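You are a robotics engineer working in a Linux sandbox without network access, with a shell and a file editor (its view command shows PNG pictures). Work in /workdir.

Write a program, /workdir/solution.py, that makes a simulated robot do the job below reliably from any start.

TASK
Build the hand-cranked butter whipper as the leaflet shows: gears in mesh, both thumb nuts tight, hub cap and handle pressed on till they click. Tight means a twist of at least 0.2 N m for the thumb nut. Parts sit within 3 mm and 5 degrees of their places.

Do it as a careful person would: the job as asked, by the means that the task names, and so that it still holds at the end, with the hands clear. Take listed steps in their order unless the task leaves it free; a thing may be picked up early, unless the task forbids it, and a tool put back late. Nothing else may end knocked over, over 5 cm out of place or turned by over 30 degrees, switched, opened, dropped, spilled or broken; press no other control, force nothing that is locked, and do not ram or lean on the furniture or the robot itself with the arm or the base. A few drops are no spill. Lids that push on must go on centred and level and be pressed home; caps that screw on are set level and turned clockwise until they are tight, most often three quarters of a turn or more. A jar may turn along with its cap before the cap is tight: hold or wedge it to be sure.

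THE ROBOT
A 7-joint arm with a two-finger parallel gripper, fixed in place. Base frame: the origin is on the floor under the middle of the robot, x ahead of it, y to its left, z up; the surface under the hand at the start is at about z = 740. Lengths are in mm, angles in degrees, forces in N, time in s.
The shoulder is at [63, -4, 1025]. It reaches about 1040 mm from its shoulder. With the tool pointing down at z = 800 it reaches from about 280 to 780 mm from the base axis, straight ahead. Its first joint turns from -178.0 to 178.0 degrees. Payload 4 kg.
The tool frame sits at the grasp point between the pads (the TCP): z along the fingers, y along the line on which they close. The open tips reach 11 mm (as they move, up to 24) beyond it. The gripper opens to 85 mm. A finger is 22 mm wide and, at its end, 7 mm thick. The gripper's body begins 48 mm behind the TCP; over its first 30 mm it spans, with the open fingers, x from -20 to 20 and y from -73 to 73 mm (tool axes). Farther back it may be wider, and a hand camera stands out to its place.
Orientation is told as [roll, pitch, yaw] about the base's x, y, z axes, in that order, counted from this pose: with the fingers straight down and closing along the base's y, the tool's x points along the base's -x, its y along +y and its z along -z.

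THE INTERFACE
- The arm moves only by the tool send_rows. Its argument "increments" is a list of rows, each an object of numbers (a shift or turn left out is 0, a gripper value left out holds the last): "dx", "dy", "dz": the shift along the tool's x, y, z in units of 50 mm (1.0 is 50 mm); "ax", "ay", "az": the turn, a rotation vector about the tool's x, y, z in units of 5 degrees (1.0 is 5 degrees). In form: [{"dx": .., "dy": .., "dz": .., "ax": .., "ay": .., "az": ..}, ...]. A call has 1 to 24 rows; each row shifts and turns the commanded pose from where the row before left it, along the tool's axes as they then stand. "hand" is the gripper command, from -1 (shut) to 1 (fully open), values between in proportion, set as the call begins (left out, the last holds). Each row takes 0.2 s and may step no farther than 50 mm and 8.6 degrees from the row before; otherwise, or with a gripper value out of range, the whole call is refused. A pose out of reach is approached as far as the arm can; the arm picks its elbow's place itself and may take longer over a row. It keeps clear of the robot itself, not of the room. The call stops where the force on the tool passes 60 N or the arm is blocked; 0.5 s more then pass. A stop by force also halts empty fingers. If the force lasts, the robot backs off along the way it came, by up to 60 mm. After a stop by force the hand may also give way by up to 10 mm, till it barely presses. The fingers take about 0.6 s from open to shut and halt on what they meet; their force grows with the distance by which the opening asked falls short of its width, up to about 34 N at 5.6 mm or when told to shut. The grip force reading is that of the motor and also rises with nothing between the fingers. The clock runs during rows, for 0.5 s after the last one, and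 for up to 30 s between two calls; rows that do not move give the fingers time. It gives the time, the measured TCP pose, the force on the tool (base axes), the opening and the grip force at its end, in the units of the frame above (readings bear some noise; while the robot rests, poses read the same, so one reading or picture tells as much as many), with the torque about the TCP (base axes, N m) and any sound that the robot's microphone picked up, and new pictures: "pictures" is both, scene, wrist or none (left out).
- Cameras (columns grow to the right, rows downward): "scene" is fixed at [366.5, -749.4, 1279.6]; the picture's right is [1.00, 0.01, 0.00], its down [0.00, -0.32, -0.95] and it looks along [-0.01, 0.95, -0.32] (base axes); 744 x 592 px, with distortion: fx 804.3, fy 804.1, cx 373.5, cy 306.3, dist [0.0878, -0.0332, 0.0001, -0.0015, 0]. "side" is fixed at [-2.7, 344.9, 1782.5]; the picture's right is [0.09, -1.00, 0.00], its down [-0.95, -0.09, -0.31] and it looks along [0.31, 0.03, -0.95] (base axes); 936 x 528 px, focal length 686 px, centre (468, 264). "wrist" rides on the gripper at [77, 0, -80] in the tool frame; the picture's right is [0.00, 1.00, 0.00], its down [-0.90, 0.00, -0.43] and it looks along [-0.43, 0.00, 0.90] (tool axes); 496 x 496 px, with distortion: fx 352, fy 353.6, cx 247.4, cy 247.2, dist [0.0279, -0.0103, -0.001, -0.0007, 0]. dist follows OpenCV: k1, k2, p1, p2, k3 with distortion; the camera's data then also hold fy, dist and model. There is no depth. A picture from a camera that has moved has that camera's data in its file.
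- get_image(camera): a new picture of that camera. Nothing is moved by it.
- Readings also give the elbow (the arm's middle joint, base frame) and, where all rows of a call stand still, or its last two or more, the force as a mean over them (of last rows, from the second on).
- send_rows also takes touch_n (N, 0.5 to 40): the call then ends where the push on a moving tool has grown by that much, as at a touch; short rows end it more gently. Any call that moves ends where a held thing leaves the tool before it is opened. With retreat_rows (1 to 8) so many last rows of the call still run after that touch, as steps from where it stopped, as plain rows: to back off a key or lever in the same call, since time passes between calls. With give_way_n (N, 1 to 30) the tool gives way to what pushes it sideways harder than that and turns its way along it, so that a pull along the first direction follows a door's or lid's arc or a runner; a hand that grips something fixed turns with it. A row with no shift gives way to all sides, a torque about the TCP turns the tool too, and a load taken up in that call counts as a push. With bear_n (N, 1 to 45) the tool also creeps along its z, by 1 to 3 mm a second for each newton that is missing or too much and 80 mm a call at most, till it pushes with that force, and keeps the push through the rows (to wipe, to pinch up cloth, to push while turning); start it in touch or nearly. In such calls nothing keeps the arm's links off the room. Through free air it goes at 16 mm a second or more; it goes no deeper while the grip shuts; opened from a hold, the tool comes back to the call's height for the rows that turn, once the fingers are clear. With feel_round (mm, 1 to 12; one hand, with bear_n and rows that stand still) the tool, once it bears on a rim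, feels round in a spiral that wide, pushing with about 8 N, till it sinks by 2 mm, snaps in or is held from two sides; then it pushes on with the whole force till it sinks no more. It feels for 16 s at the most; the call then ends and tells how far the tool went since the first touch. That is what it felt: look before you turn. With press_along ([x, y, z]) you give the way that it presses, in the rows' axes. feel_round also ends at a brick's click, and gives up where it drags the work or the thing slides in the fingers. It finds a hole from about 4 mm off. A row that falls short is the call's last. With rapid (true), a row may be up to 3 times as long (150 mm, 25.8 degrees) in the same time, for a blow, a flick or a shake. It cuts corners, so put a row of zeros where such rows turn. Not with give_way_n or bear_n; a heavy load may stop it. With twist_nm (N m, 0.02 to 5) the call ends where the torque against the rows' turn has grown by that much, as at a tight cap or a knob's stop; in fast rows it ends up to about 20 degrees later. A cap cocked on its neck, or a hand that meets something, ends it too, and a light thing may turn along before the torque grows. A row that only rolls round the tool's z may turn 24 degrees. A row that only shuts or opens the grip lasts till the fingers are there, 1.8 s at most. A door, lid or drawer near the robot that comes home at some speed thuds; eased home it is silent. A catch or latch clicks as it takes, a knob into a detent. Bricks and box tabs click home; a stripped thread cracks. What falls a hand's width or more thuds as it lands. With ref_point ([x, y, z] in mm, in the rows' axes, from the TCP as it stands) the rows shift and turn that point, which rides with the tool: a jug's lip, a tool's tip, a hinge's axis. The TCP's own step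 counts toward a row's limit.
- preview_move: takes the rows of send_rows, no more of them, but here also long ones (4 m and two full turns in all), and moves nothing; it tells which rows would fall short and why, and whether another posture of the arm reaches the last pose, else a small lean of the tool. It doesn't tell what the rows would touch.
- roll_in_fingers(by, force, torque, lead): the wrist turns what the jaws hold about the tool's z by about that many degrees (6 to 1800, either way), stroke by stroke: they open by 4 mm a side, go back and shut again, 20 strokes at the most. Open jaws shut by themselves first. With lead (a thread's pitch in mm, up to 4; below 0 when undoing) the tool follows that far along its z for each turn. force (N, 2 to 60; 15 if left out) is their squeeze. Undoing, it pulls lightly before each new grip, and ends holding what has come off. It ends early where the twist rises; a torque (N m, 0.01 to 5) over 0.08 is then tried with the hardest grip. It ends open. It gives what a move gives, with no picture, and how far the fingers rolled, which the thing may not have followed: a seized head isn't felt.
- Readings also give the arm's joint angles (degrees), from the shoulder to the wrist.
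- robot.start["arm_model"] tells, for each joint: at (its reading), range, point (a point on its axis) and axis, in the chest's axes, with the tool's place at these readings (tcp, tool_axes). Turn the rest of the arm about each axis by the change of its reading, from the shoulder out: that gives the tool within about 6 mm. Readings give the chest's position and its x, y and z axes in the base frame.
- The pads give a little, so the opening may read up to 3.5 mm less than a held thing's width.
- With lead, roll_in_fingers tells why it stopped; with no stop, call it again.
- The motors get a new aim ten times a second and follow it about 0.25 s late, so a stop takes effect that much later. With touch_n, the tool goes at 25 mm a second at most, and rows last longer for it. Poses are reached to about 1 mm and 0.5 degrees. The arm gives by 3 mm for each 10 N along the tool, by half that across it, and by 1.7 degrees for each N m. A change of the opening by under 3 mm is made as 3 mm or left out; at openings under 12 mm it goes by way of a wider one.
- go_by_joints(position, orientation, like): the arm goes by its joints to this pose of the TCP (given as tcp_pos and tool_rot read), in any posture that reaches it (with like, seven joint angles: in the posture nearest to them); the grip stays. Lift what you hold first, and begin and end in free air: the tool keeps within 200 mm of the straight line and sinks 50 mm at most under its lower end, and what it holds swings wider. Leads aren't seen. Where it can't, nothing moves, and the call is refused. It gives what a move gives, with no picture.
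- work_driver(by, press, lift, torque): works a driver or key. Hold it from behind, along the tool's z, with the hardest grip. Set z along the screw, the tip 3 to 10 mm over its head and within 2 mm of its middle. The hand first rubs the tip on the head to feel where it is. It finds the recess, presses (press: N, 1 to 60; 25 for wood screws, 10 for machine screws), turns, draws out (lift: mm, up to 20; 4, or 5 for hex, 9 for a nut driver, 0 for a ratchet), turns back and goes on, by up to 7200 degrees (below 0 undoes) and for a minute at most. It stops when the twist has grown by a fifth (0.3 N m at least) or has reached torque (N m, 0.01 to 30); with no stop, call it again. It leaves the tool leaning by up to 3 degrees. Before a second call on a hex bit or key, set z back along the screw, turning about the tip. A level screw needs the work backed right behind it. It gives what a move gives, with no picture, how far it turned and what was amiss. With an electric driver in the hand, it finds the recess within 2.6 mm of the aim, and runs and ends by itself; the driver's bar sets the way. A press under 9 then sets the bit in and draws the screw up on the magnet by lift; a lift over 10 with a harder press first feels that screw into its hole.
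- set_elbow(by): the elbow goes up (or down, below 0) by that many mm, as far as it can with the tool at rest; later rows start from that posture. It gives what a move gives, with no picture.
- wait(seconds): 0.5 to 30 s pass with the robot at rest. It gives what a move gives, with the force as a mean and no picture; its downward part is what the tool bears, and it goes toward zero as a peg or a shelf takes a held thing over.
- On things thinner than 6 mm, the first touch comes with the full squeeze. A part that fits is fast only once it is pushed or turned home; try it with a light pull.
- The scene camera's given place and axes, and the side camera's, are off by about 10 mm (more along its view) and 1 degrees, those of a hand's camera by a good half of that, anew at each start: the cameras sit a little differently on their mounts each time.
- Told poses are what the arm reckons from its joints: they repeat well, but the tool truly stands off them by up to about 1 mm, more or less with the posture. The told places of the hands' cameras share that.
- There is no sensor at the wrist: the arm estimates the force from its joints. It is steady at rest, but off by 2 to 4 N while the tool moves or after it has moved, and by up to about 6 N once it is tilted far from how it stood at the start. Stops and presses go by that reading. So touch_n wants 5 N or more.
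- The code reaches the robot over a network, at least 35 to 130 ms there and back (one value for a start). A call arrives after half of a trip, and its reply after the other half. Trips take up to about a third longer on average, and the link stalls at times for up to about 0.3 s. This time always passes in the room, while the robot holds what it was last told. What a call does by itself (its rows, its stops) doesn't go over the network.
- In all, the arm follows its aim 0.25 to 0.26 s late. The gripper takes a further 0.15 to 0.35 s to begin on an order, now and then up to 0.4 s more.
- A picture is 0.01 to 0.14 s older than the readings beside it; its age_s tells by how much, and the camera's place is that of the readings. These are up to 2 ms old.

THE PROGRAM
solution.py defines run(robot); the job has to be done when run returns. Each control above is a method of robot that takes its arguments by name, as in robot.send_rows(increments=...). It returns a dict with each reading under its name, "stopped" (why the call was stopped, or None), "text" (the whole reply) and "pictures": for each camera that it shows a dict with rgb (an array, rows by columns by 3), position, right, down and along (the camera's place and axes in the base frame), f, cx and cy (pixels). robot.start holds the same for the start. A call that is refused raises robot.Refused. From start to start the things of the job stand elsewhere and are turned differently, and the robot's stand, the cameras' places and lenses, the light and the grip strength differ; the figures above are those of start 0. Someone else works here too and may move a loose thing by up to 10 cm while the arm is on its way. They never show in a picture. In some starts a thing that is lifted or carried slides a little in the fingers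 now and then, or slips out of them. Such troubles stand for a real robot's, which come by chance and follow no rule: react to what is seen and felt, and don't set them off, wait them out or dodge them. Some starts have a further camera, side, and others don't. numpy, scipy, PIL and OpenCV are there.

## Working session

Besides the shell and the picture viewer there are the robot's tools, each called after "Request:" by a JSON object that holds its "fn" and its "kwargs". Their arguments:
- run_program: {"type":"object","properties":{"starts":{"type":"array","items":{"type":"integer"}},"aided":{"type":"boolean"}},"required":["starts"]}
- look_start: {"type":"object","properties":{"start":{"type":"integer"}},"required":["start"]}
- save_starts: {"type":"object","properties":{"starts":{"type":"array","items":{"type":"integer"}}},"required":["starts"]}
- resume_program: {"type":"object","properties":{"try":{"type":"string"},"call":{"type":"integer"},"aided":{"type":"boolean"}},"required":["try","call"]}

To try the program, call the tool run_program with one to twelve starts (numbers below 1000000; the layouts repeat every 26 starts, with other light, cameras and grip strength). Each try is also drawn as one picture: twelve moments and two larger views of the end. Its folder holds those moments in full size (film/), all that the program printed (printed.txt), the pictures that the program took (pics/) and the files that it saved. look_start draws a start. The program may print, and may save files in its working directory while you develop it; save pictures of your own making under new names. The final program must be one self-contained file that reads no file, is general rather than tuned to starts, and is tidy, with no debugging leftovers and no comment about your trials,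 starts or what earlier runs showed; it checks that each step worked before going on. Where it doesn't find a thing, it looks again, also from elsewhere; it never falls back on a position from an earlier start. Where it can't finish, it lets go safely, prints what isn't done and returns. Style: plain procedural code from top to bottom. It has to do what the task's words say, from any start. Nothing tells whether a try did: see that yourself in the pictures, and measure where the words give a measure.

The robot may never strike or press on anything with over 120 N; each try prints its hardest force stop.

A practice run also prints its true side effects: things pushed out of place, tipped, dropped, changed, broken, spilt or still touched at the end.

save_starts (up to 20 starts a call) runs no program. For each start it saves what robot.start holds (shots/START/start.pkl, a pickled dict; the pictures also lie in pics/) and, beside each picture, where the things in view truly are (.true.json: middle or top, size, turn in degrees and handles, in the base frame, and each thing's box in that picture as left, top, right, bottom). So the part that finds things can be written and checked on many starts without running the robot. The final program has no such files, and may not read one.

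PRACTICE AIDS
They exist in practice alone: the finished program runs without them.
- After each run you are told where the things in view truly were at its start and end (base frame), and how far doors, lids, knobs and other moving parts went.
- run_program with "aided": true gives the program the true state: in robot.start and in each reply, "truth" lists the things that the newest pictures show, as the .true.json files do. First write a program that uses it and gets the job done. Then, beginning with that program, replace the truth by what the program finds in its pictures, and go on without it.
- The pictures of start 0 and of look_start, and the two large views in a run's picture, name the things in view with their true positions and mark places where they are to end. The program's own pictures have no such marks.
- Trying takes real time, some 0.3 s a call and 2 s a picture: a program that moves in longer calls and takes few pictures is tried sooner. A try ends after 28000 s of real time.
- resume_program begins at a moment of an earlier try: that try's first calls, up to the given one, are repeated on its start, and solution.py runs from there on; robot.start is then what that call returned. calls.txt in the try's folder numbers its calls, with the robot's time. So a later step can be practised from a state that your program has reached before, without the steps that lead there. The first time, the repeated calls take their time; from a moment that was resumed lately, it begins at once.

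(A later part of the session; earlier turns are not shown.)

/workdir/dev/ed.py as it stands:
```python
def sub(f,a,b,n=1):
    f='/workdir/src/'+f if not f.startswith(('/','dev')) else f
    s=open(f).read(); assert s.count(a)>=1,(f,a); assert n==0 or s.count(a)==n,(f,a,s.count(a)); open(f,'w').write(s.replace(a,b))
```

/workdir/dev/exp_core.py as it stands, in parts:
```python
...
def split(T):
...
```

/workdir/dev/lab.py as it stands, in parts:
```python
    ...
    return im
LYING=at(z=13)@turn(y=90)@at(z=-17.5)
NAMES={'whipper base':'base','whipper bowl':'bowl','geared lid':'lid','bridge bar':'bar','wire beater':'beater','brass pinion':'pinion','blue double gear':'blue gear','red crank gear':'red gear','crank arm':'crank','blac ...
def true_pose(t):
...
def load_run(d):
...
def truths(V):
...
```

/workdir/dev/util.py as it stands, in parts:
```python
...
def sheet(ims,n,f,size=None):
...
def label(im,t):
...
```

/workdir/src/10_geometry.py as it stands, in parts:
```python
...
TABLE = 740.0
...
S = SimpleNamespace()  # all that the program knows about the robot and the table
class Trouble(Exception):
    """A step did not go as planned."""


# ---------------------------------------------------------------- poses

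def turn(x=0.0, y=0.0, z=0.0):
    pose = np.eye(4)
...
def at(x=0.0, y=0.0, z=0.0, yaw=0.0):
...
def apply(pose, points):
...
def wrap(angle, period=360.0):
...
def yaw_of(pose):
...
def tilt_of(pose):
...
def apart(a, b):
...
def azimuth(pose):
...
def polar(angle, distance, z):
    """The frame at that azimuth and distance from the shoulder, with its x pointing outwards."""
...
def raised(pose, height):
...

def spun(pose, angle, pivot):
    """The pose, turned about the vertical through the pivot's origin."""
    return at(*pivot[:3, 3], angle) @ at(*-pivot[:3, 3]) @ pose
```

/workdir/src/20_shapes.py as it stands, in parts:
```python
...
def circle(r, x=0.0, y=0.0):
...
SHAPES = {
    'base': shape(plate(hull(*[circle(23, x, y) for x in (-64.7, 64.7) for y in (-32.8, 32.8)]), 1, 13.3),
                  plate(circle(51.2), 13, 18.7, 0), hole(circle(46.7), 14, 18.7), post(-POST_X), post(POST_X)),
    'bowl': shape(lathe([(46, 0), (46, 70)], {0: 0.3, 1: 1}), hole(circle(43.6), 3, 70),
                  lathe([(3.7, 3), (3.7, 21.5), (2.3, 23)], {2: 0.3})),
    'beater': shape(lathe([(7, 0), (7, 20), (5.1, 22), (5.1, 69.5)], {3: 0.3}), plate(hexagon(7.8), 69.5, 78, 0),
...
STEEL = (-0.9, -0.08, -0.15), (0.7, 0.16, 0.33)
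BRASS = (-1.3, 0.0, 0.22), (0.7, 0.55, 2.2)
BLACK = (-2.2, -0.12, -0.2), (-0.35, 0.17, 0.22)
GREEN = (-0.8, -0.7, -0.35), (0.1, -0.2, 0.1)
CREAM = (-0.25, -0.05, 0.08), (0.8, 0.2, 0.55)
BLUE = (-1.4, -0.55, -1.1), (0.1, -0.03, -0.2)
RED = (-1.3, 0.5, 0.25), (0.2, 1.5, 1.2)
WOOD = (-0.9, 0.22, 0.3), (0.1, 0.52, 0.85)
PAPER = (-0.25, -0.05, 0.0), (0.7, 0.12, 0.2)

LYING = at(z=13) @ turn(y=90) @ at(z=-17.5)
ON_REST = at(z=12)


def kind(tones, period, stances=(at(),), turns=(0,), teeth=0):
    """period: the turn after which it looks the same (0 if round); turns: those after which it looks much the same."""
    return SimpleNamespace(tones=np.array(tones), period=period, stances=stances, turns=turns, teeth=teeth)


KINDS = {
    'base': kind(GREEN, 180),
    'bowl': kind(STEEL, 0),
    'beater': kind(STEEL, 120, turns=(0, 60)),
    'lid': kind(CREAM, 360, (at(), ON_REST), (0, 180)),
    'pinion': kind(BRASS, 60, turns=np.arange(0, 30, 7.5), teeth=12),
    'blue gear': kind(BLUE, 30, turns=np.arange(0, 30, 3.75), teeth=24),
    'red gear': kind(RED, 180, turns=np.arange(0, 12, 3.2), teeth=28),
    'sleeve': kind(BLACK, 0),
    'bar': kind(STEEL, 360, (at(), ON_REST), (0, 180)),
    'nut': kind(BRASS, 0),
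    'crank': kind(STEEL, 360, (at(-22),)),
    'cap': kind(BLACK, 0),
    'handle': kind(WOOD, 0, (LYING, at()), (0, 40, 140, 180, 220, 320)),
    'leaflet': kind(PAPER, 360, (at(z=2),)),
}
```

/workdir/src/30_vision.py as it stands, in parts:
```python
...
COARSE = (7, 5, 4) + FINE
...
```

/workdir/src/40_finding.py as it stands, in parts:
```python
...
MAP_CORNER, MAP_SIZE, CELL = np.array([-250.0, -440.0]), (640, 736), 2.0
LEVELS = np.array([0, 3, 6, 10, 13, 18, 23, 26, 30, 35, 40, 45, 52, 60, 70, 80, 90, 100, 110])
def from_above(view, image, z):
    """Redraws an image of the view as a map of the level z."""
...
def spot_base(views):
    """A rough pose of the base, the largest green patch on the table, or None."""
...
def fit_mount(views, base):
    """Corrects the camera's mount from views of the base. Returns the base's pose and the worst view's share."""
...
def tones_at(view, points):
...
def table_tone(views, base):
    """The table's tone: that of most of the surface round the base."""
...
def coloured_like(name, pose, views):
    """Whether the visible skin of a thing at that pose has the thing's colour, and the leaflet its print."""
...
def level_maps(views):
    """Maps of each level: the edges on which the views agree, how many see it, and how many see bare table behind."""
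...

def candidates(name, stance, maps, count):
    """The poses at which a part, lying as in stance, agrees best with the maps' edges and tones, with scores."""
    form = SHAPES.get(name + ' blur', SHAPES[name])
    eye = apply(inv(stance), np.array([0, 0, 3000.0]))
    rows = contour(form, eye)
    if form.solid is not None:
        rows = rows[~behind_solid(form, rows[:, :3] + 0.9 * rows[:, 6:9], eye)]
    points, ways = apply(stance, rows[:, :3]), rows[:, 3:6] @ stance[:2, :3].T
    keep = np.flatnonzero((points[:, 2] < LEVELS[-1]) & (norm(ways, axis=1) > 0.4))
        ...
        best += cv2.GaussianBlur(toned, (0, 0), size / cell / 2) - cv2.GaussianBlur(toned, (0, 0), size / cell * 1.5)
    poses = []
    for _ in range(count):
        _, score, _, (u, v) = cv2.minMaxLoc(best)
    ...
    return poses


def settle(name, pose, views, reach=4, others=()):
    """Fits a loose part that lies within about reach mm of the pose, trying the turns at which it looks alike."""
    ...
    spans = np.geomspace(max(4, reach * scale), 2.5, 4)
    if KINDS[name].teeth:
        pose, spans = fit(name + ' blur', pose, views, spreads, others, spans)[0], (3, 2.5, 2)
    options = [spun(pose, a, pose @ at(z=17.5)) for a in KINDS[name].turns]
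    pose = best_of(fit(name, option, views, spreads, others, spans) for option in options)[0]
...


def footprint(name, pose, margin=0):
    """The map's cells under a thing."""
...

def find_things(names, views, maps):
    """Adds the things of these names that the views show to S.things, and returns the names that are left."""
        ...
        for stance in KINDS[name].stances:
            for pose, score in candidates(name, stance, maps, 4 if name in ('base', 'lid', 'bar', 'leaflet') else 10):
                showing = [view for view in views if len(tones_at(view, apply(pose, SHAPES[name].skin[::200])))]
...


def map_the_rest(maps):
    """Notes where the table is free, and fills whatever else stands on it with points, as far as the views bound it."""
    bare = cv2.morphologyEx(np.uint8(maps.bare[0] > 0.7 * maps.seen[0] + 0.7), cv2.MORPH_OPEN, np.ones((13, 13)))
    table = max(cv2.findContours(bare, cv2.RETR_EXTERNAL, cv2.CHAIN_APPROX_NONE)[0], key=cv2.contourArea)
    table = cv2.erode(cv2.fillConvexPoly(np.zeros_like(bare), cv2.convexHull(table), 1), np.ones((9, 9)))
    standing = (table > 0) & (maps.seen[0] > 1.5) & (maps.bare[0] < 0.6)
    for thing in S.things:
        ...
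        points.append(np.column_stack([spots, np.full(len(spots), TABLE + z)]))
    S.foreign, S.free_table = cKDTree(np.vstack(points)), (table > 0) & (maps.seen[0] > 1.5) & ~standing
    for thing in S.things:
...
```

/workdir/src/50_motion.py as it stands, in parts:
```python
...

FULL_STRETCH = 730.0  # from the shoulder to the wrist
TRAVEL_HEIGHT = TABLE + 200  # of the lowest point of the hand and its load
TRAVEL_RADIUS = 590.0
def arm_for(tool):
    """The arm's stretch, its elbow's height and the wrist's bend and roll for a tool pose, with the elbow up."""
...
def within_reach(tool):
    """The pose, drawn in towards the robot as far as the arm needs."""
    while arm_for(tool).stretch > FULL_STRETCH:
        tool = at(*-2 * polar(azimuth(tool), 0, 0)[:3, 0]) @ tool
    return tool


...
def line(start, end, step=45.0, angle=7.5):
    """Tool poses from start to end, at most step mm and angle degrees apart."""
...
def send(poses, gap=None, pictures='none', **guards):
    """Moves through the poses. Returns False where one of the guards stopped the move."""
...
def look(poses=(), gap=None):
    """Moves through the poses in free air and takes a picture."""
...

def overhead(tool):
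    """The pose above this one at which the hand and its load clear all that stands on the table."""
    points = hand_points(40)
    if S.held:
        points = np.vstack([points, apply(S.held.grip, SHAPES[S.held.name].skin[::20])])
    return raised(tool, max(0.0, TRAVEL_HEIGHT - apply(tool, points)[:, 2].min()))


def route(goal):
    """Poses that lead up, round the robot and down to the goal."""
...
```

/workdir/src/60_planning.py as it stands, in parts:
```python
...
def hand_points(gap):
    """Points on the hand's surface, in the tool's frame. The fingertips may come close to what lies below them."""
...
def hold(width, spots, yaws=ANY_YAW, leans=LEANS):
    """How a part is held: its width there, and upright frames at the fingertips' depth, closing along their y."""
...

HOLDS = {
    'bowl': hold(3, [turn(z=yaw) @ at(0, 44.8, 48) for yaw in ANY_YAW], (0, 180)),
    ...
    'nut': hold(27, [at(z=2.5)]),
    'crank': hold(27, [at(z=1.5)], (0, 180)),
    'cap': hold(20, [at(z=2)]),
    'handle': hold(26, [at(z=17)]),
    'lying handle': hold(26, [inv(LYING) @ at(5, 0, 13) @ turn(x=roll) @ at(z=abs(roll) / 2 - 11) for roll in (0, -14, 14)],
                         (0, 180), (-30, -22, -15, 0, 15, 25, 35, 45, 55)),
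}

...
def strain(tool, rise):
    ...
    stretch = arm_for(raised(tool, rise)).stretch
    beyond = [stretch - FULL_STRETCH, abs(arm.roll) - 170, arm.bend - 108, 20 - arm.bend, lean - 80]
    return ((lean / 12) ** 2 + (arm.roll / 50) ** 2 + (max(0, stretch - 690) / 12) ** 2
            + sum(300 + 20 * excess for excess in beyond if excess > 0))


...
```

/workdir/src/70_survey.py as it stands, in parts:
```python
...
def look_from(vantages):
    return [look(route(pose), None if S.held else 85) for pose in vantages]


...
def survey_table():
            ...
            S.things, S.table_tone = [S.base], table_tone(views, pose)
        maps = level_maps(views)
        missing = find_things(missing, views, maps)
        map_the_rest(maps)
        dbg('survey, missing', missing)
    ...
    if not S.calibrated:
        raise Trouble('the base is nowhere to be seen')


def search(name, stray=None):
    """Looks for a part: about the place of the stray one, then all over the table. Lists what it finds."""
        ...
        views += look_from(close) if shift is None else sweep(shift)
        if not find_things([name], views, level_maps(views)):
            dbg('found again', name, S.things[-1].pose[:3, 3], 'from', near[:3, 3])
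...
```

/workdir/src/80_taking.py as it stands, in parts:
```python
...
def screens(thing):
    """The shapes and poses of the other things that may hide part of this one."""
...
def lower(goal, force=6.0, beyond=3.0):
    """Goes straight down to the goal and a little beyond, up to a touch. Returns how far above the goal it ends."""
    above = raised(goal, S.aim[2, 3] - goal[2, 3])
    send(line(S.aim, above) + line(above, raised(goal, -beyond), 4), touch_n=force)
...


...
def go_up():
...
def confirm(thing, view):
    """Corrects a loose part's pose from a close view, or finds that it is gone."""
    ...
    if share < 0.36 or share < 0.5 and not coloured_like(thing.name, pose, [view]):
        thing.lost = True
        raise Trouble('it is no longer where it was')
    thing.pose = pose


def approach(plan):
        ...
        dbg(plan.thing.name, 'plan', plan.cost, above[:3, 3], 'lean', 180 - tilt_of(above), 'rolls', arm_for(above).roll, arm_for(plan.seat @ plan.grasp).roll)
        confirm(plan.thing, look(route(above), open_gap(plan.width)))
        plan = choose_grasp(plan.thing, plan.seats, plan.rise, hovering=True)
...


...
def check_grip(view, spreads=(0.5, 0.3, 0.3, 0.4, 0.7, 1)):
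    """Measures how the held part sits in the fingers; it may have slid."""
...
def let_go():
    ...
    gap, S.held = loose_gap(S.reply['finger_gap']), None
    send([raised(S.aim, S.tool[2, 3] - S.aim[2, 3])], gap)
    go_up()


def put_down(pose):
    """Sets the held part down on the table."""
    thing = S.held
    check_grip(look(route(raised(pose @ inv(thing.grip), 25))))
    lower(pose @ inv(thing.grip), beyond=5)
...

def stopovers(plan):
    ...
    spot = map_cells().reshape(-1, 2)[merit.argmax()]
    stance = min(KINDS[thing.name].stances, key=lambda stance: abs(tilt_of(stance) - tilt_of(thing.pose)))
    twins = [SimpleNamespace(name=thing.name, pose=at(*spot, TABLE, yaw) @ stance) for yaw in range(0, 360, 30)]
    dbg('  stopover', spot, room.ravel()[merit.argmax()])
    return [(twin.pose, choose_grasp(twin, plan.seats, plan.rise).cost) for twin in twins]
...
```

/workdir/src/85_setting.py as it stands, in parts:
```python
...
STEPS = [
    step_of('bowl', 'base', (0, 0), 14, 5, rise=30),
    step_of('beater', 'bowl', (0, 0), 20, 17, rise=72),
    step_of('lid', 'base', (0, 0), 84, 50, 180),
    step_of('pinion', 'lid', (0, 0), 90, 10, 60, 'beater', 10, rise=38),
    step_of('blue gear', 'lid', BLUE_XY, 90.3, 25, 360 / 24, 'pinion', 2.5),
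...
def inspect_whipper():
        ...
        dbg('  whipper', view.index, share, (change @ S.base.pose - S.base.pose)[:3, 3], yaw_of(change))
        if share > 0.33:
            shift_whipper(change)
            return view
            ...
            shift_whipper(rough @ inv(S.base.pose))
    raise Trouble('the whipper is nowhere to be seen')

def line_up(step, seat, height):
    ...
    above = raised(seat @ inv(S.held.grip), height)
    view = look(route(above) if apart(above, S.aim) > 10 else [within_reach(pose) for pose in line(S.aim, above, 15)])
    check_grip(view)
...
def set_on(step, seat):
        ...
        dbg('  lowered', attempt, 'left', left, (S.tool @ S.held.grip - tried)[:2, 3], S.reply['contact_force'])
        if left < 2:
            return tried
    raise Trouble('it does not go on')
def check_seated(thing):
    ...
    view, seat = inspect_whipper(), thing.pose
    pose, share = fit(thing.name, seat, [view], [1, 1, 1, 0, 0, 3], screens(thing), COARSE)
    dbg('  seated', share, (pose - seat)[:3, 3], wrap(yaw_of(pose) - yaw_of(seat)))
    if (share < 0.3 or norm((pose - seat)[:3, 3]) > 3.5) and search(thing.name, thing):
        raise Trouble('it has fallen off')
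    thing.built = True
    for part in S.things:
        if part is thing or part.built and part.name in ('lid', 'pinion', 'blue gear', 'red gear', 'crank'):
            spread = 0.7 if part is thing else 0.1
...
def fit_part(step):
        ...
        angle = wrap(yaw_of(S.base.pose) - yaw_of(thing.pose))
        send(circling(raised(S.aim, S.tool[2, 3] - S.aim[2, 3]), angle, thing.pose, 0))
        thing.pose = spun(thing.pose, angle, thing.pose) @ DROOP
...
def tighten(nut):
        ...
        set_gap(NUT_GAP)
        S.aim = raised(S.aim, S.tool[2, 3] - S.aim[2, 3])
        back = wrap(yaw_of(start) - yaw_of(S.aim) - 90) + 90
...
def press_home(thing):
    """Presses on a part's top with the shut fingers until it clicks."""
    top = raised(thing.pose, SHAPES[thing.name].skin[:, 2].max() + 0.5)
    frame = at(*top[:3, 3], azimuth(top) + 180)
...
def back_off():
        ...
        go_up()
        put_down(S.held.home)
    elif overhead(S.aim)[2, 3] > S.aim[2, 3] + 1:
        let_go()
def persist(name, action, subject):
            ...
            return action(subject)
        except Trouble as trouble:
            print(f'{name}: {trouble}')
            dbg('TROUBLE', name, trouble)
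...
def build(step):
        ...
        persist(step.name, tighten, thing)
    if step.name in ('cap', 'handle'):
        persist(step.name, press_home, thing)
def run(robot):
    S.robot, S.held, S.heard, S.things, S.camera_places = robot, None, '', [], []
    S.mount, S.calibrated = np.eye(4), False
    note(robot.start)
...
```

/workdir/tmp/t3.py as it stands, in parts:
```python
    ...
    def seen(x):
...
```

```bash
cd /workdir && python - <<'E'
exec(open('dev/ed.py').read())
sub('40_finding.py',"""    if KINDS[name].teeth:
        pose, spans""","""    if KINDS[name].teeth and scale < 1.6:
        pose, spans""")
sub('40_finding.py',"""    poses = []
    for _ in range(count):""","""    if name != 'leaflet':
        best *= cv2.resize(cv2.erode(np.uint8(S.table), np.ones((5, 5))), (width, height))
    poses = []
    for _ in range(count):""")
sub('40_finding.py','''def candidates(name''','''def table_in(maps):
    """The map's cells that belong to the table."""
    bare = cv2.morphologyEx(np.uint8(maps.bare[0] > 0.7 * maps.seen[0] + 0.7), cv2.MORPH_OPEN, np.ones((13, 13)))
    outlines = cv2.findContours(bare, cv2.RETR_EXTERNAL, cv2.CHAIN_APPROX_NONE)[0]
    if not outlines:
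        raise Trouble('the table is nowhere to be seen')
    table = cv2.fillConvexPoly(np.zeros_like(bare), cv2.convexHull(max(outlines, key=cv2.contourArea)), 1)
    return cv2.erode(table, np.ones((9, 9))) > 0


def candidates(name''')
sub('40_finding.py','''    bare = cv2.morphologyEx(np.uint8(maps.bare[0] > 0.7 * maps.seen[0] + 0.7), cv2.MORPH_OPEN, np.ones((13, 13)))
    table = max(cv2.findContours(bare, cv2.RETR_EXTERNAL, cv2.CHAIN_APPROX_NONE)[0], key=cv2.contourArea)
    table = cv2.erode(cv2.fillConvexPoly(np.zeros_like(bare), cv2.convexHull(table), 1), np.ones((9, 9)))
    standing = (table > 0) & ''','''    standing = S.table & ''')
sub('40_finding.py',"(table > 0) & (maps.seen[0] > 1.5) & ~standing","S.table & (maps.seen[0] > 1.5) & ~standing")
sub('70_survey.py',"""        maps = level_maps(views)
""","""        maps = level_maps(views)
        S.table = table_in(maps)
""")
E
cat > tmp/s11.py <<'E'
exec(open('/workdir/dev/lab.py').read())
for f in sys.argv[1:]:
    A=load_run(f); V=A[:14]; T=truths(A[:19]); t0=time.time()
    S.mount=np.eye(4); S.calibrated=False; S.things=[]
    base,sh=fit_mount(A[14:19],spot_base(A[14:19])); S.calibrated=True
    S.table_tone=table_tone(V,base); maps=level_maps(V); S.table=table_in(maps); txt=[]
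    for name in KINDS:
        if name in('base','leaflet'): continue
        P=[p for n,p in T if n==name]; tr=[]; fa=[]
        for st in KINDS[name].stances:
          for k,(p,sc) in enumerate(candidates(name,st,maps,4 if name in('lid','bar') else 10)):
            W=[v for v in V if len(tones_at(v,apply(p,SHAPES[name].skin[::200])))]
            if W and coloured_like(name,p,W):
                q,s=settle(name,p,W); d=min(apart(q,t) for t in P)
                other=min(apart(q,t) for n,t in T)<30
                (tr if d<4 else [] if other else fa).append((round(float(s),2),len(W),k,round(sc,2)))
        tr.sort(reverse=True); fa.sort(reverse=True)
        txt.append(f"{name[:5]} "+'/'.join(f'{s:.2f}v{w}r{k}' for s,w,k,c in tr[:len(P)])+(f" F{fa[0][0]:.2f}v{fa[0][1]}" if fa and fa[0][0]>.25 else '')+(' MISSING' if len(tr)<len(P) else ''))
    print(f[-2:],' | '.join(txt),flush=True)
E
(python tmp/s11.py runs/030_start{63,76,77} runs/023_start4{2,3} > tmp/o1.txt &  python tmp/s11.py runs/030_start{64,73,74} runs/023_start4{4,5} runs/028_start0 > tmp/o2.txt; wait); cat tmp/o1.txt tmp/o2.txt
```

```text
63 bowl 0.44v5r0 | beate 0.62v5r0 | lid 0.83v4r1 | pinio 0.68v7r2 F0.26v5 | blue  0.56v7r0 | red g 0.57v8r2 | sleev 0.84v7r0/0.83v7r1 | bar 0.80v7r0 F0.47v7 | nut 0.79v7r1/0.77v6r0 F0.39v3 | crank 0.54v5r2 F0.34v3 | cap 0.81v7r0 F0.27v6 | handl 0.61v7r0 F0.36v7
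76 bowl 0.44v6r0 | beate 0.52v5r0 F0.28v2 | lid 0.80v4r0 | pinio 0.57v6r2 | blue  0.52v8r0 | red g 0.53v6r2 | sleev 0.77v5r1/0.74v5r0 | bar 0.74v7r0 F0.43v7 | nut 0.72v8r1/0.72v7r0 F0.35v3 | crank 0.57v3r1 F0.38v3 | cap 0.73v6r0 | handl 0.58v6r0 F0.26v6
77 bowl 0.44v5r0 | beate 0.51v5r0 | lid  MISSING | pinio 0.56v7r2 F0.26v5 | blue  0.51v7r0 | red g 0.54v7r1 | sleev 0.74v8r0/0.73v6r1 | bar 0.71v7r3 F0.47v7 | nut 0.76v5r0/0.71v7r1 F0.50v2 | crank 0.50v3r3 F0.37v3 | cap 0.76v8r0 F0.29v3 | handl 0.60v5r0
42 bowl 0.46v6r0 | beate 0.57v5r0 | lid  F0.27v4 MISSING | pinio 0.62v6r2 | blue  0.55v7r0 | red g 0.55v7r0 | sleev 0.75v7r0/0.75v6r1 | bar 0.78v8r0 F0.49v6 | nut 0.73v6r0/0.72v7r1 F0.35v6 | crank 0.71v6r0 F0.39v3 | cap 0.78v6r0 F0.29v6 | handl 0.59v4r0 F0.33v7
43 bowl  MISSING | beate 0.61v4r0 | lid  MISSING | pinio 0.66v8r2 F0.26v6 | blue  0.60v7r0 | red g 0.58v6r0 | sleev 0.82v7r1/0.81v7r0 F0.46v3 | bar 0.82v9r0 F0.48v9 | nut 0.79v6r1/0.78v5r0 F0.29v6 | crank 0.64v5r0 F0.36v3 | cap 0.78v9r0 F0.36v3 | handl 0.66v5r0 F0.34v3
64 bowl 0.45v7r0 | beate 0.63v5r0 | lid 0.78v4r0 | pinio 0.78v6r2 | blue  0.63v7r0 | red g 0.64v8r2 | sleev 0.79v7r0/0.76v7r1 F0.45v3 | bar 0.82v9r0 F0.47v3 | nut 0.79v7r1/0.78v6r0 F0.38v3 | crank 0.76v9r0 F0.32v2 | cap 0.77v6r0 F0.32v2 | handl 0.72v4r0 F0.35v4
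73 bowl 0.51v8r0 F0.27v5 | beate 0.65v3r0 | lid 0.80v5r0 F0.27v4 | pinio 0.73v8r2 F0.26v2 | blue  0.70v9r0 | red g 0.65v7r0 | sleev 0.80v7r0/0.78v6r1 F0.29v3 | bar 0.84v7r0 F0.50v7 | nut 0.87v5r0/0.85v7r1 F0.47v3 | crank 0.69v6r0 F0.32v3 | cap 0.79v7r0 F0.43v3 | handl 0.66v5r0 F0.26v4
74 bowl  F0.26v6 MISSING | beate 0.62v5r0 F0.27v3 | lid  F0.28v3 MISSING | pinio 0.74v7r2 F0.28v3 | blue  0.69v7r0 | red g 0.65v7r0 | sleev 0.88v6r0/0.81v7r1 | bar 0.83v6r0 F0.47v5 | nut 0.80v6r0/0.76v7r1 F0.45v3 | crank 0.72v6r0 F0.43v3 | cap 0.81v5r0 F0.26v4 | handl 0.67v7r0 F0.34v7
44 bowl 0.60v5r0 F0.28v3 | beate 0.70v5r0 | lid  F0.29v5 MISSING | pinio 0.81v7r3 F0.27v7 | blue  0.75v9r0 | red g 0.72v9r1 | sleev 0.91v2r1/0.87v6r0 | bar 0.86v9r0 F0.53v7 | nut 0.84v7r0/0.84v5r1 F0.38v3 | crank 0.79v5r0 F0.33v4 | cap 0.84v5r0 F0.34v7 | handl 0.78v5r0 F0.35v5
45 bowl 0.47v3r0 | beate 0.65v5r0 | lid  MISSING | pinio 0.75v7r2 | blue  0.62v8r0 | red g 0.64v8r0 | sleev 0.88v6r0/0.85v7r1 | bar 0.84v8r0 F0.48v8 | nut 0.83v7r1/0.82v7r0 F0.36v5 | crank 0.78v7r0 F0.26v3 | cap 0.84v7r0 F0.31v3 | handl 0.67v7r0 F0.29v7Traceback (most recent call last):
  File "/workdir/tmp/s11.py", line 5, in <module>
    base,sh=fit_mount(A[14:19],spot_base(A[14:19])); S.calibrated=True
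            ~~~~~~~~~^^^^^^^^^^^^^^^^^^^^^^^^^^^^^^
  File "/workdir/src/40_finding.py", line 58, in fit_mount
    values, _ = adjust(lambda v: [(w, visible_edges(w, SHAPES['base'], placed(v))) for w in views],
                ~~~~~~^^^^^^^^^^^^^^^^^^^^^^^^^^^^^^^^^^^^^^^^^^^^^^^^^^^^^^^^^^^^^^^^^^^^^^^^^^^^^
                       lambda v: [inv(camera_of(w) @ nudge(v)) @ placed(v) for w in views], spreads, spans)
                       ^^^^^^^^^^^^^^^^^^^^^^^^^^^^^^^^^^^^^^^^^^^^^^^^^^^^^^^^^^^^^^^^^^^^^^^^^^^^^^^^^^^^
  File "/workdir/src/30_vision.py", line 143, in adjust
    edges = sights(values)
  File "/workdir/src/40_finding.py", line 58, in <lambda>
    values, _ = adjust(lambda v: [(w, visible_edges(w, SHAPES['base'], placed(v))) for w in views],
                                                                       ~~~~~~^^^
  File "/workdir/src/40_finding.py", line 56, in placed
    return base @ at(*v[6:])
           ~~~~~^~~~~~~~~~~~
ValueError: matmul: Input operand 0 does not have enough dimensions (has 0, gufunc core with signature (n?,k),(k,m?)->(n?,m?) requires 1)
```

```bash
cd /workdir && cat > tmp/s12.py <<'E'
exec(open('/workdir/dev/lab.py').read())
ims=[]
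for f in sys.argv[1:]:
    A=load_run(f); V=A[:14]; T=truths(A[:19]); t0=time.time()
    S.mount=np.eye(4); S.calibrated=False; S.things=[]
    base,sh=fit_mount(A[14:19],spot_base(A[14:19])); S.calibrated=True
    S.table_tone=table_tone(V,base); maps=level_maps(V); S.table=table_in(maps); txt=[]
    for name in ('lid','bowl'):
        P=[p for n,p in T if n==name][0]
        for st in KINDS[name].stances:
          for k,(p,sc) in enumerate(candidates(name,st,maps,2)):
            W=[v for v in V if len(tones_at(v,apply(p,SHAPES[name].skin[::200])))]
            q,s=settle(name,p,W); print(f[-2:],name,k,round(sc,2),len(W),coloured_like(name,p,W),round(s,2),(q-P)[:3,3],P[:3,3])
    im=sum(from_above(v,v.rgb*v.clear[...,None],TABLE) for v in V)/np.maximum(maps.seen[0],.01)[...,None]; im=np.ascontiguousarray(im.clip(0,255).astype(np.uint8))
    cv2.drawContours(im,cv2.findContours(np.uint8(S.table),0,1)[0],-1,(255,255,0),1)
    ims.append(label(im[::-1].copy(),f[-2:]))
sheet(ims,3,'tmp/b.jpg')
E
python tmp/s12.py runs/030_start{77,74} runs/023_start43
```

```text
77 lid 0 0.28 7 False 0.25 [ 169.64 -262.37   -7.92] [278. 831. 752.]
77 lid 1 0.2 3 True 0.22 [ 383.16 -183.34   -7.14] [278. 831. 752.]
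77 lid 0 0.29 7 False 0.24 [ 169.62 -261.25   -4.43] [278. 831. 752.]
77 lid 1 0.2 4 True 0.21 [ 381.05 -187.2    -0.19] [278. 831. 752.]
77 bowl 0 0.59 5 True 0.44 [ 0.64 -0.4  -0.5 ] [156. 654. 740.]
77 bowl 1 0.42 5 False 0.18 [ 656.37 -368.39   -0.32] [156. 654. 740.]
74 lid 0 0.29 7 False 0.31 [ 165.02 -132.41   -7.69] [216. 745. 752.]
74 lid 1 0.21 3 False 0.25 [ 686.09 -686.64  -17.34] [216. 745. 752.]
74 lid 0 0.31 7 False 0.32 [ 163.43 -132.39   -1.63] [216. 745. 752.]
74 lid 1 0.22 4 False 0.27 [ 601.8  -527.36   -1.38] [216. 745. 752.]
74 bowl 0 0.41 5 False 0.24 [ 718.36 -420.38   -0.14] [ 91. 632. 740.]
74 bowl 1 0.22 7 True 0.16 [ 701.7  -407.76    0.07] [ 91. 632. 740.]
43 lid 0 0.29 7 False 0.29 [ 192.33 -292.29   -9.77] [ 97. 782. 752.]
43 lid 1 0.19 8 False 0.2 [ 662.57 -724.38  -13.32] [ 97. 782. 752.]
43 lid 0 0.3 7 False 0.27 [ 189.64 -288.53   -2.45] [ 97. 782. 752.]
43 lid 1 0.19 8 False 0.2 [ 581.49 -562.58    1.05] [ 97. 782. 752.]
43 bowl 0 0.36 8 False 0.22 [ 654.19 -370.5    -0.24] [ 21. 582. 740.]
43 bowl 1 0.21 8 False 0.16 [ 646.8  -348.82    0.05] [ 21. 582. 740.]
```

View /workdir/tmp/b.jpg

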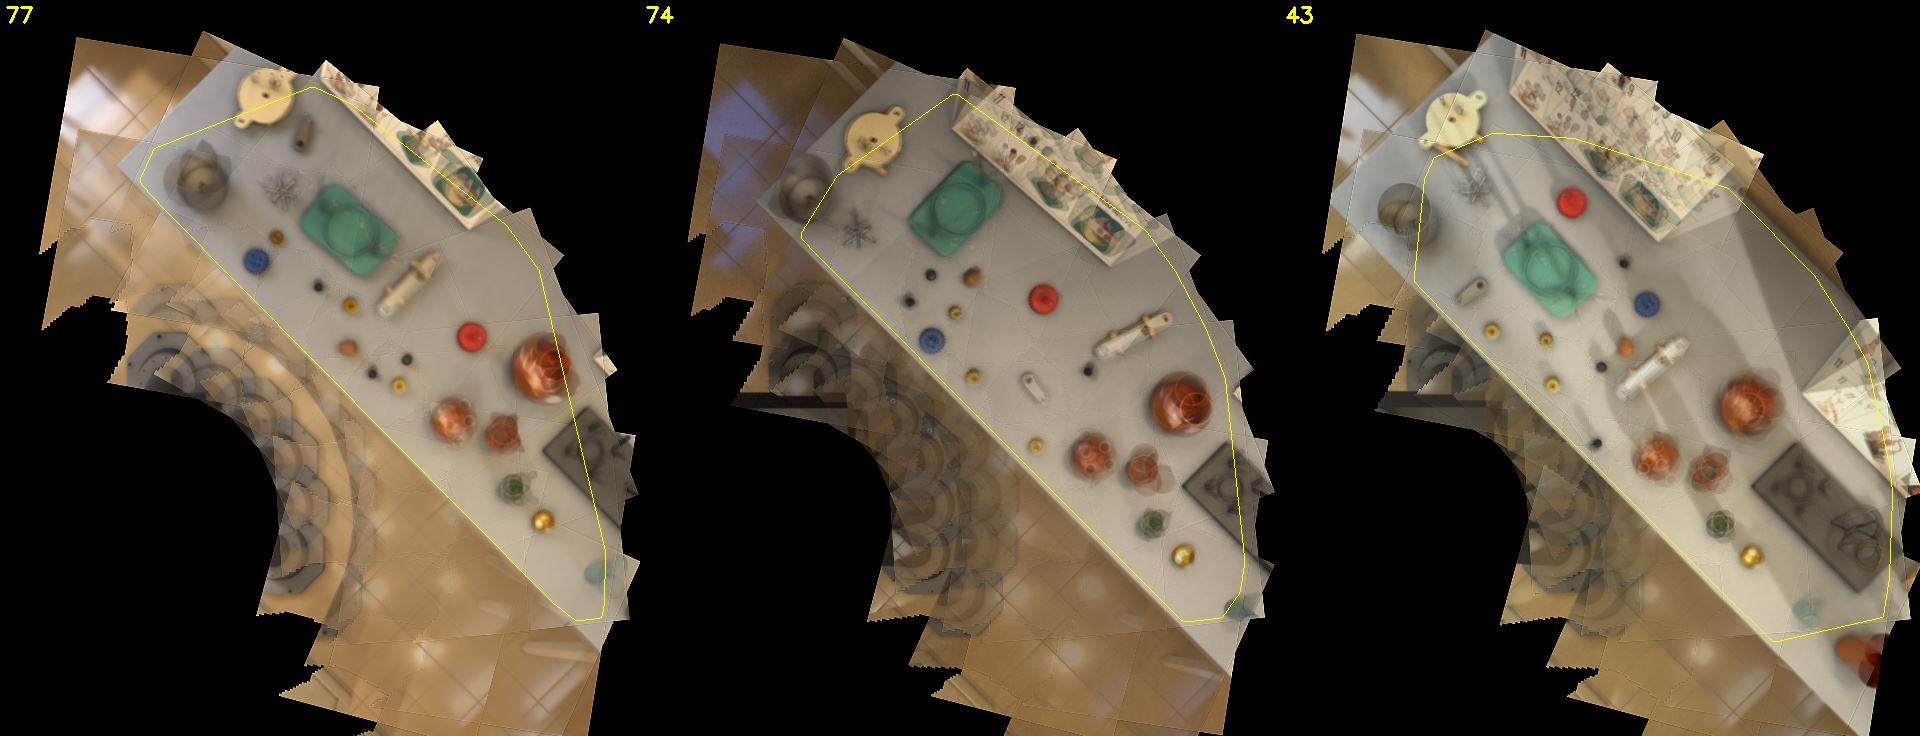

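```bash
cd /workdir && python - <<'E'
exec(open('dev/ed.py').read())
# --- shapes / kinds
s=open('src/20_shapes.py').read()
i=s.index("LYING = at(z=13)")
s=s[:i]+'''ON_REST = at(z=12)
LYING = {name: at(z=r) @ turn(y=90) @ at(z=-height / 2)
         for name, r, height in (('handle', 13, 35), ('sleeve', 8.5, 26), ('cap', 10, 13), ('nut', 13.4, 13))}


def kind(tones, least, period, stances=(at(),), turns=(0,), teeth=0):
    """How a thing looks.

    least: the share of its edges that must show from afar. period: the turn after which it looks the same (0 if
    round). stances: the ways in which it may lie. turns: those after which it looks much the same.
    """
    return SimpleNamespace(tones=np.array(tones), least=least, period=period, stances=stances, turns=turns, teeth=teeth)


KINDS = {
    'bowl': kind(STEEL, 0.33, 0),
    'beater': kind(STEEL, 0.36, 120, turns=(0, 60)),
    'lid': kind(CREAM, 0.5, 360, (at(), ON_REST), (0, 180)),
    'pinion': kind(BRASS, 0.38, 60, turns=np.arange(0, 30, 7.5), teeth=12),
    'blue gear': kind(BLUE, 0.33, 30, turns=np.arange(0, 30, 3.75), teeth=24),
    'red gear': kind(RED, 0.33, 180, turns=np.arange(0, 12, 3.2), teeth=28),
    'sleeve': kind(BLACK, 0.52, 0, (at(), LYING['sleeve'])),
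    'bar': kind(STEEL, 0.53, 360, (at(), ON_REST), (0, 180)),
    'nut': kind(BRASS, 0.52, 0, (at(), LYING['nut'])),
    'crank': kind(STEEL, 0.42, 360, (at(-22),)),
    'cap': kind(BLACK, 0.52, 0, (at(), LYING['cap']), (0, 180)),
    'handle': kind(WOOD, 0.42, 0, (at(), LYING['handle']), (0, 40, 140, 180, 220, 320)),
    'leaflet': kind(PAPER, 0.33, 360, (at(z=2),)),
}
'''
s=s.replace("GREEN = (-0.8, -0.7, -0.35), (0.1, -0.2, 0.1)\n","")
open('src/20_shapes.py','w').write(s)
sub('10_geometry.py','''    """A step did not go as planned."""
''','''    """A step did not go as planned."""


class Missing(Trouble):
    """A thing is nowhere to be seen, however long the robot looks."""
''')
# --- finding
sub('40_finding.py',"np.uint8(maps.bare[0] > 0.7 * maps.seen[0] + 0.7)","np.uint8(maps.bare[0] > 0.6 * maps.seen[0] + 0.2)")
sub('40_finding.py',"raise Trouble('the table is nowhere to be seen')","raise Missing('the table is nowhere to be seen')")
sub('40_finding.py',"""    if name != 'leaflet':
        best *= cv2.resize(cv2.erode(np.uint8(S.table), np.ones((5, 5))), (width, height))
""","""    if size < 40:
        best *= cv2.erode(np.uint8(area), np.ones((5, 5)))
""")
sub('40_finding.py','''def candidates(name, stance, maps, count):
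    """The poses at which a part, lying as in stance, agrees best with the maps' edges and tones, with scores."""''','''def candidates(name, stance, maps, area):
    """The poses at which a part, lying as in stance, agrees best with the maps' edges and tones, with scores.

    Small parts are only sought in the area.
    """''')
sub('40_finding.py',"    for _ in range(count):\n        _, score","    for _ in range(10 if size < 60 else 4):\n        _, score")
sub('40_finding.py',"options = [spun(pose, a, pose @ at(z=17.5)) for a in KINDS[name].turns]","options = [spun(pose, a, pose @ at(z=height_of(name) / 2)) for a in KINDS[name].turns]")
sub('40_finding.py','''def settle(name''','''def height_of(name):
    return SHAPES[name].skin[:, 2].max() + 0.5


def settle(name''')
sub('40_finding.py',"def find_things(names, views, maps):","def find_things(names, views, maps, area):")
sub('40_finding.py',"candidates(name, stance, maps, 4 if name in ('base', 'lid', 'bar', 'leaflet') else 10):","candidates(name, stance, maps, area):")
sub('40_finding.py',"""                    if share > 0.33:
""","""                    share -= 0.1 * sum(norm((pose - spot)[:3, 3]) < 8 for spot in S.tried_in_vain)
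                    if share > KINDS[name].least:
""")
sub('40_finding.py','''    S.foreign, S.free_table = cKDTree(np.vstack(points)), S.table & (maps.seen[0] > 1.5) & ~standing
''','''    S.foreign, S.open_table = cKDTree(np.vstack(points)), S.table & ~cv2.erode(np.uint8(standing), np.ones((9, 9))).astype(bool)
    S.free_table = S.table & (maps.seen[0] > 1.5) & ~standing
''')
# --- motion
sub('50_motion.py',"FULL_STRETCH = 730.0  # from the shoulder to the wrist","LEAST_STRETCH, FULL_STRETCH = 275.0, 730.0  # from the shoulder to the wrist")
sub('50_motion.py',"TRAVEL_HEIGHT = TABLE + 200  # of the lowest point of the hand and its load","TRAVEL_HEIGHT = TABLE + 200  # of the empty hand's lowest point")
sub('50_motion.py','''    """The pose, drawn in towards the robot as far as the arm needs."""
    while arm_for(tool).stretch > FULL_STRETCH:
        tool = at(*-2 * polar(azimuth(tool), 0, 0)[:3, 0]) @ tool
    return tool''','''    """The pose, drawn in towards the robot or pushed out as far as the arm needs."""
    outwards = polar(azimuth(tool), 0, 0)[:3, 0]
    for _ in range(150):
        stretch = arm_for(tool).stretch
        if LEAST_STRETCH <= stretch <= FULL_STRETCH:
            break
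        tool = at(*outwards * (2 if stretch < LEAST_STRETCH else -2)) @ tool
    return tool''')
s=open('src/50_motion.py').read()
i=s.index("def overhead(tool)"); j=s.index("def route(goal)")
s=s[:i]+'''def overhead(tool):
    """The pose above this one at which the hand clears all that stands on the table."""
    return raised(tool, max(0.0, TRAVEL_HEIGHT - apply(tool, hand_points(40))[:, 2].min()))


'''+s[j:]+'''

def cells_of(points):
    columns, rows = np.clip(np.int32((points[:, :2] - MAP_CORNER) / CELL + 0.5), 0, np.array(MAP_SIZE) - 1).T
    return rows, columns


def skyline():
    """A map of the heights at which the hand and its load pass safely over what stands on the table."""
    foreign = S.foreign.data + np.outer(S.foreign.data[:, 2] >= TABLE + LEVELS[-1], [0, 0, 75]) + [0, 0, 10]
    points = np.vstack([foreign] + [apply(t.pose, SHAPES[t.name].skin) for t in S.things if t is not S.held])
    tops = np.full(MAP_SIZE[::-1], TABLE + 15, np.float32)
    np.maximum.at(tops, cells_of(points), points[:, 2])
    return cv2.dilate(tops, cv2.getStructuringElement(cv2.MORPH_ELLIPSE, (21, 21))) + 12


def cleared(tool, points, tops):
    """The pose, raised until the points that ride with the tool are above the skyline."""
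    for _ in range(50):
        tool = within_reach(tool)
        placed = apply(tool, points)
        if (placed[:, 2] >= tops[cells_of(placed)]).all():
            break
        tool = raised(tool, 5)
    return tool


def carrying(goal):
    """Poses that carry the held part gently to the goal, no higher than the things on the way ask for."""
    points = np.vstack([hand_points(S.held.gap), apply(S.held.grip, SHAPES[S.held.name].skin[::20])])
    tops = skyline()
    poses = line(S.aim, cleared(S.aim, points, tops), 25)
    for pose in line(poses[-1], at_level(goal, poses[-1]), 25, 7):
        pose = cleared(at_level(pose, poses[-1]), points, tops)
        if pose[2, 3] > poses[-1][2, 3] + 6:
            poses += line(poses[-1], at_level(poses[-1], pose), 25)
        poses += line(poses[-1], pose, 30)
    return [within_reach(pose) for pose in poses + line(poses[-1], goal, 25)]
'''
open('src/50_motion.py','w').write(s)
sub('10_geometry.py','''def spun(pose''','''def at_level(pose, other):
    """The pose, moved up or down to the other's height."""
    return raised(pose, other[2, 3] - pose[2, 3])


def spun(pose''')
sub('50_motion.py',"S.aim = raised(S.aim, S.tool[2, 3] - S.aim[2, 3])","S.aim = at_level(S.aim, S.tool)")
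sub('80_taking.py',"send([raised(S.aim, S.tool[2, 3] - S.aim[2, 3])], gap)","send([at_level(S.aim, S.tool)], gap)")
sub('80_taking.py',"above = raised(goal, S.aim[2, 3] - goal[2, 3])","above = at_level(goal, S.aim)")
sub('85_setting.py',"raised(S.aim, S.tool[2, 3] - S.aim[2, 3])","at_level(S.aim, S.tool)",0)
# --- planning
sub('60_planning.py','''    'lying handle': hold(26, [inv(LYING) @ at(5, 0, 13) @ turn(x=roll) @ at(z=abs(roll) / 2 - 11) for roll in (0, -14, 14)],
                         (0, 180), (-30, -22, -15, 0, 15, 25, 35, 45, 55)),
''','''    'lying handle': hold_lying('handle', 26, 5, (0, -14, 14)),
    'lying sleeve': hold_lying('sleeve', 17, 5),
    'lying cap': hold_lying('cap', 20, 2),
    'lying nut': hold_lying('nut', 27, 2),
''')
sub('60_planning.py','''HOLDS = {''','''def hold_lying(name, width, shift, rolls=(0,)):
    """How a round part is held that lies on its side, shift mm from its middle towards its top."""
    axis = inv(LYING[name]) @ at(shift, 0, width / 2)
    spots = [axis @ turn(x=roll) @ at(z=2 + abs(roll) / 2 - width / 2) for roll in rolls]
    return hold(width, spots, (0, 180), (-45, -30, -22, -15, 0, 15, 25, 35, 45, 55))


HOLDS = {''')
sub('60_planning.py',"'crank': hold(27,","'crank': hold(28,")
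sub('60_planning.py','''    beyond = [stretch - FULL_STRETCH, abs(arm.roll) - 170, arm.bend - 108, 20 - arm.bend, lean - 80]
    return ((lean / 12) ** 2 + (arm.roll / 50) ** 2 + (max(0, stretch - 690) / 12) ** 2
''','''    beyond = [stretch - FULL_STRETCH, LEAST_STRETCH - arm.stretch, abs(arm.roll) - 170, arm.bend - 108, 20 - arm.bend,
              lean - 80]
    return ((lean / 12) ** 2 + (arm.roll / 50) ** 2 + (max(0, stretch - 690, 330 - arm.stretch) / 12) ** 2
''')
# --- survey
sub('70_survey.py',"look(route(pose), None if S.held else 85)","look(route(pose), 85)")
sub('70_survey.py',"missing = find_things(missing, views, maps)","missing = find_things(missing, views, maps, S.table)")
sub('70_survey.py',"raise Trouble('the base is nowhere","raise Missing('the base is nowhere")
sub('70_survey.py',"find_things([name], views, level_maps(views)):","find_things([name], views, level_maps(views), S.open_table if stray else S.table):")
# --- taking
sub('80_taking.py','''        search(thing.name, thing)
        thing.lost = False
    found = [thing for thing in S.things if thing.name == name and not thing.built] or search(name)
    if not found:
        raise Trouble('it is nowhere to be seen')''','''        S.tried_in_vain.append(thing.pose)
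        if not search(thing.name, thing):
            raise Missing(f'the {thing.name} is nowhere to be seen')
    found = [thing for thing in S.things if thing.name == name and not thing.built] or search(name)
    if not found:
        raise Missing(f'the {name} is nowhere to be seen')''')
sub('80_taking.py','''        thing.lost = True
        raise Trouble('it is no longer where it was')
    thing.pose = pose
''','''        raise Trouble('it is no longer where it was')
    thing.pose, thing.lost = pose, False
''')
sub('80_taking.py',"        confirm(plan.thing, look(route(above)","        plan.thing.lost = True  # until the picture shows it\n        confirm(plan.thing, look(route(above)")
sub('80_taking.py',"check_grip(look(route(raised(pose","check_grip(look(carrying(raised(pose")
sub('80_taking.py','''    stance = min(KINDS[thing.name].stances, key=lambda stance: abs(tilt_of(stance) - tilt_of(thing.pose)))
    twins = [SimpleNamespace(name=thing.name, pose=at(*spot, TABLE, yaw) @ stance) for yaw in range(0, 360, 30)]''','''    twins = [SimpleNamespace(name=thing.name, pose=at(*spot, TABLE, yaw) @ stance)
             for stance in KINDS[thing.name].stances if stance is not ON_REST for yaw in range(0, 360, 30)]''')
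# --- setting
sub('85_setting.py',"look(route(above) if apart","look(carrying(above) if apart")
sub('85_setting.py',"        if left < 2:\n","        if left < 2 or step.name in PRESSED and left < step.entry - 5:\n")
sub('85_setting.py',"DROOP = ","PRESSED = ('cap', 'handle')\nDROOP = ")
sub('85_setting.py',"    if step.name in ('cap', 'handle'):","    if step.name in PRESSED:")
sub('85_setting.py',"[view], [1, 1, 1, 0, 0, 3], screens(thing), COARSE)","[view], [1, 1, 2, 0, 0, 3], screens(thing), COARSE)")
sub('85_setting.py',"norm((pose - seat)[:3, 3]) > 3.5","apart(pose, seat) > 4")
sub('85_setting.py',"SHAPES[thing.name].skin[:, 2].max() + 0.5","height_of(thing.name)")
sub('85_setting.py',"        go_up()\n        put_down(S.held.home)","        put_down(S.held.home)")
sub('85_setting.py',"raise Trouble('the whipper is nowhere","raise Missing('the whipper is nowhere")
sub('85_setting.py',"""        except Trouble as trouble:
            print(f'{name}""","""        except Missing:
            raise
        except Trouble as trouble:
            print(f'{name}""")
sub('85_setting.py',"    S.mount, S.calibrated = np.eye(4), False","    S.mount, S.calibrated, S.tried_in_vain = np.eye(4), False, []")
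sub('dev/lab.py',"LYING=at(z=13)@turn(y=90)@at(z=-17.5)\n","S.tried_in_vain=[]\n")
sub('dev/lab.py',"@LYING","@LYING['handle']")
E
grep -n "S.open_table" src/*.py; cat tmp/p1.py
```

```text
src/40_finding.py:240:    S.foreign, S.open_table = cKDTree(np.vstack(points)), S.table & ~cv2.erode(np.uint8(standing), np.ones((9, 9))).astype(bool)
src/70_survey.py:81:        if not find_things([name], views, level_maps(views), S.open_table if stray else S.table):
exec(open('/workdir/dev/lab.py').read())
sys.path.insert(0,'/workdir/tmp'); from tr import truth
LOG=[]
def dbg(*a): LOG.append(a)
for s in map(int,sys.argv[1:]):
    T=[(NAMES[t['name']],true_pose(t)) for t in truth(s) if t['name'] in NAMES]
    S.things=[SimpleNamespace(name=n,pose=p@at(0,-90,2) if n=='leaflet' else p,built=n=='base',lost=False) for n,p in T]
    S.base=built('base'); S.foreign=cKDTree([[0,0,0]]); S.aim=vantage(0,300); txt=''; t0=time.time(); S.free_table=np.ones(MAP_SIZE[::-1],bool)
    for st in STEPS:
        P=[choose_grasp(t,seats(st),st.rise) for t in S.things if t.name==st.name and not t.built]
        if not P:
            txt+=f' {st.name}:none'; S.things.append(SimpleNamespace(name=st.name,pose=seats(st)[0][0],built=True)); continue
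        p=min(P,key=lambda p:p.cost)
        if p.cost>150:
            t1=time.time(); d=choose_grasp(p.thing,stopovers(p),25); txt+=f' [{st.name} {p.cost:.0f} detour {d.cost:.0f} {time.time()-t1:.0f}s]'
            p.thing.pose=d.seat; p=choose_grasp(p.thing,seats(st),st.rise)
        if p.cost>55: txt+=f" [{st.name} {p.cost:.0f}]"
        p.thing.pose=p.seat; p.thing.built=True
        if st.name=='lid' and abs(wrap(yaw_of(p.seat)-yaw_of(S.base.pose)))>90: S.base.pose=S.base.pose@turn(z=180)
        if st.name=='nut': choose_stroke(p.thing); txt+=' nut r%.0f '%radius(p.seat)+'(c%.0f lean%.0f roll%.0f span%.0f)'%LOG[-1][1]; p.thing.pose=raised(p.seat,-7.3)
    print(s,txt,f'{time.time()-t0:.0f}s',flush=True)
```

```bash
cd /workdir && python - <<'E'
exec(open('dev/ed.py').read())
sub('40_finding.py','''    S.foreign, S.open_table = cKDTree(np.vstack(points)), S.table & ~cv2.erode(np.uint8(standing), np.ones((9, 9))).astype(bool)
    S.free_table = S.table & (maps.seen[0] > 1.5) & ~standing
''','''    S.foreign, S.open_table = cKDTree(np.vstack(points)), S.table & ~standing
    S.free_table = S.open_table & (maps.seen[0] > 1.5)
''')
E
cat > tmp/s6.py <<'E'
exec(open('/workdir/dev/lab.py').read())
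ims=[]
for f in sys.argv[1:]:
    A=load_run(f); V=A[:14]; t0=time.time(); T=truths(A[:19])
    S.mount=np.eye(4); S.calibrated=False; S.things=[]
    base,sh=fit_mount(A[14:19],spot_base(A[14:19])); S.calibrated=True
    S.base=SimpleNamespace(name='base',pose=base,built=True,lost=False); S.things=[S.base]
    S.table_tone=table_tone(V,base)
    maps=level_maps(V); S.table=table_in(maps)
    left=find_things([s.name for s in STEPS]+['leaflet'],V,maps,S.table); txt=''
    for t in S.things:
        c=[p for n,p in T if n==t.name]
        if not c: txt+=f' [{t.name}?]'; continue
        p=min(c,key=lambda p:apart(p,t.pose)); d=apart(p,t.pose); per=180 if t.name=='base' else KINDS[t.name].period if t.name!='red gear' else 12.857
        dy=wrap(yaw_of(p)-yaw_of(t.pose),per) if per else np.degrees(np.arccos(min(1,p[:3,2]@t.pose[:3,2])))
        if d>(12 if t.name=='leaflet' else 2.5) or abs(dy)>4 or abs(p[2,3]-t.pose[2,3])>3: txt+=f' [{t.name} d{d:.0f} dz{t.pose[2,3]-p[2,3]:.0f} yaw{dy:.0f}]'
    map_the_rest(maps); F=S.foreign.data
    print(f,round(sh,2),'left',left,txt,f'{time.time()-t0:.0f}s',flush=True)
    pickle.dump({k:v for k,v in vars(S).items()},open(f'tmp/S{f.split("start")[1]}.pkl','wb'))
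    im=sum(from_above(v,v.rgb*v.clear[...,None],TABLE) for v in V)/np.maximum(maps.seen[0],.01)[...,None]; im=np.ascontiguousarray(im.clip(0,255).astype(np.uint8))
    for p in F: cv2.circle(im,tuple(np.int32((p[:2]-MAP_CORNER)/2).tolist()),1,(int((p[2]-740)*2.3),0,255-int((p[2]-740)*2.3)),-1)
    for t in S.things: cv2.drawContours(im,cv2.findContours(np.uint8(footprint(t.name,t.pose)),0,1)[0],-1,(255,255,0),1)
    cv2.drawContours(im,cv2.findContours(np.uint8(S.table),0,1)[0],-1,(0,255,0),1)
    s=f.split('start')[1]; cv2.imwrite(f'tmp/map{s}.png',label(im[::-1].copy(),s)[:,:,::-1])
E
(python tmp/s6.py runs/030_start{63,76,77} runs/023_start4{2,3} > tmp/o1.txt &  python tmp/s6.py runs/030_start{64,73,74} runs/023_start4{4,5} > tmp/o2.txt; wait); cat tmp/o1.txt tmp/o2.txt; python -c "
import cv2,numpy as np
I=[cv2.imread(f'tmp/map{s}.png') for s in (63,76,77,64,73,43)]
cv2.imwrite('tmp/a.jpg',np.vstack([np.hstack(I[:3]),np.hstack(I[3:])]))"
```

```text
runs/030_start63 0.5 left ['crank']  [leaflet d11 dz3 yaw-0] 44s
runs/030_start76 0.48 left []  39s
runs/030_start77 0.5 left ['crank']  [leaflet?] 40s
runs/023_start42 0.52 left []  39s
runs/023_start43 0.55 left []  [bowl d3 dz0 yaw0] [leaflet d11 dz3 yaw0] 39s
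runs/030_start64 0.51 left []  [leaflet d10 dz4 yaw0] 41s
runs/030_start73 0.57 left []  [leaflet d11 dz4 yaw0] 40s
runs/030_start74 0.54 left []  42s
runs/023_start44 0.6 left []  39s
runs/023_start45 0.49 left []  [lid d3 dz1 yaw0] [leaflet d10 dz4 yaw-0] 39s
```

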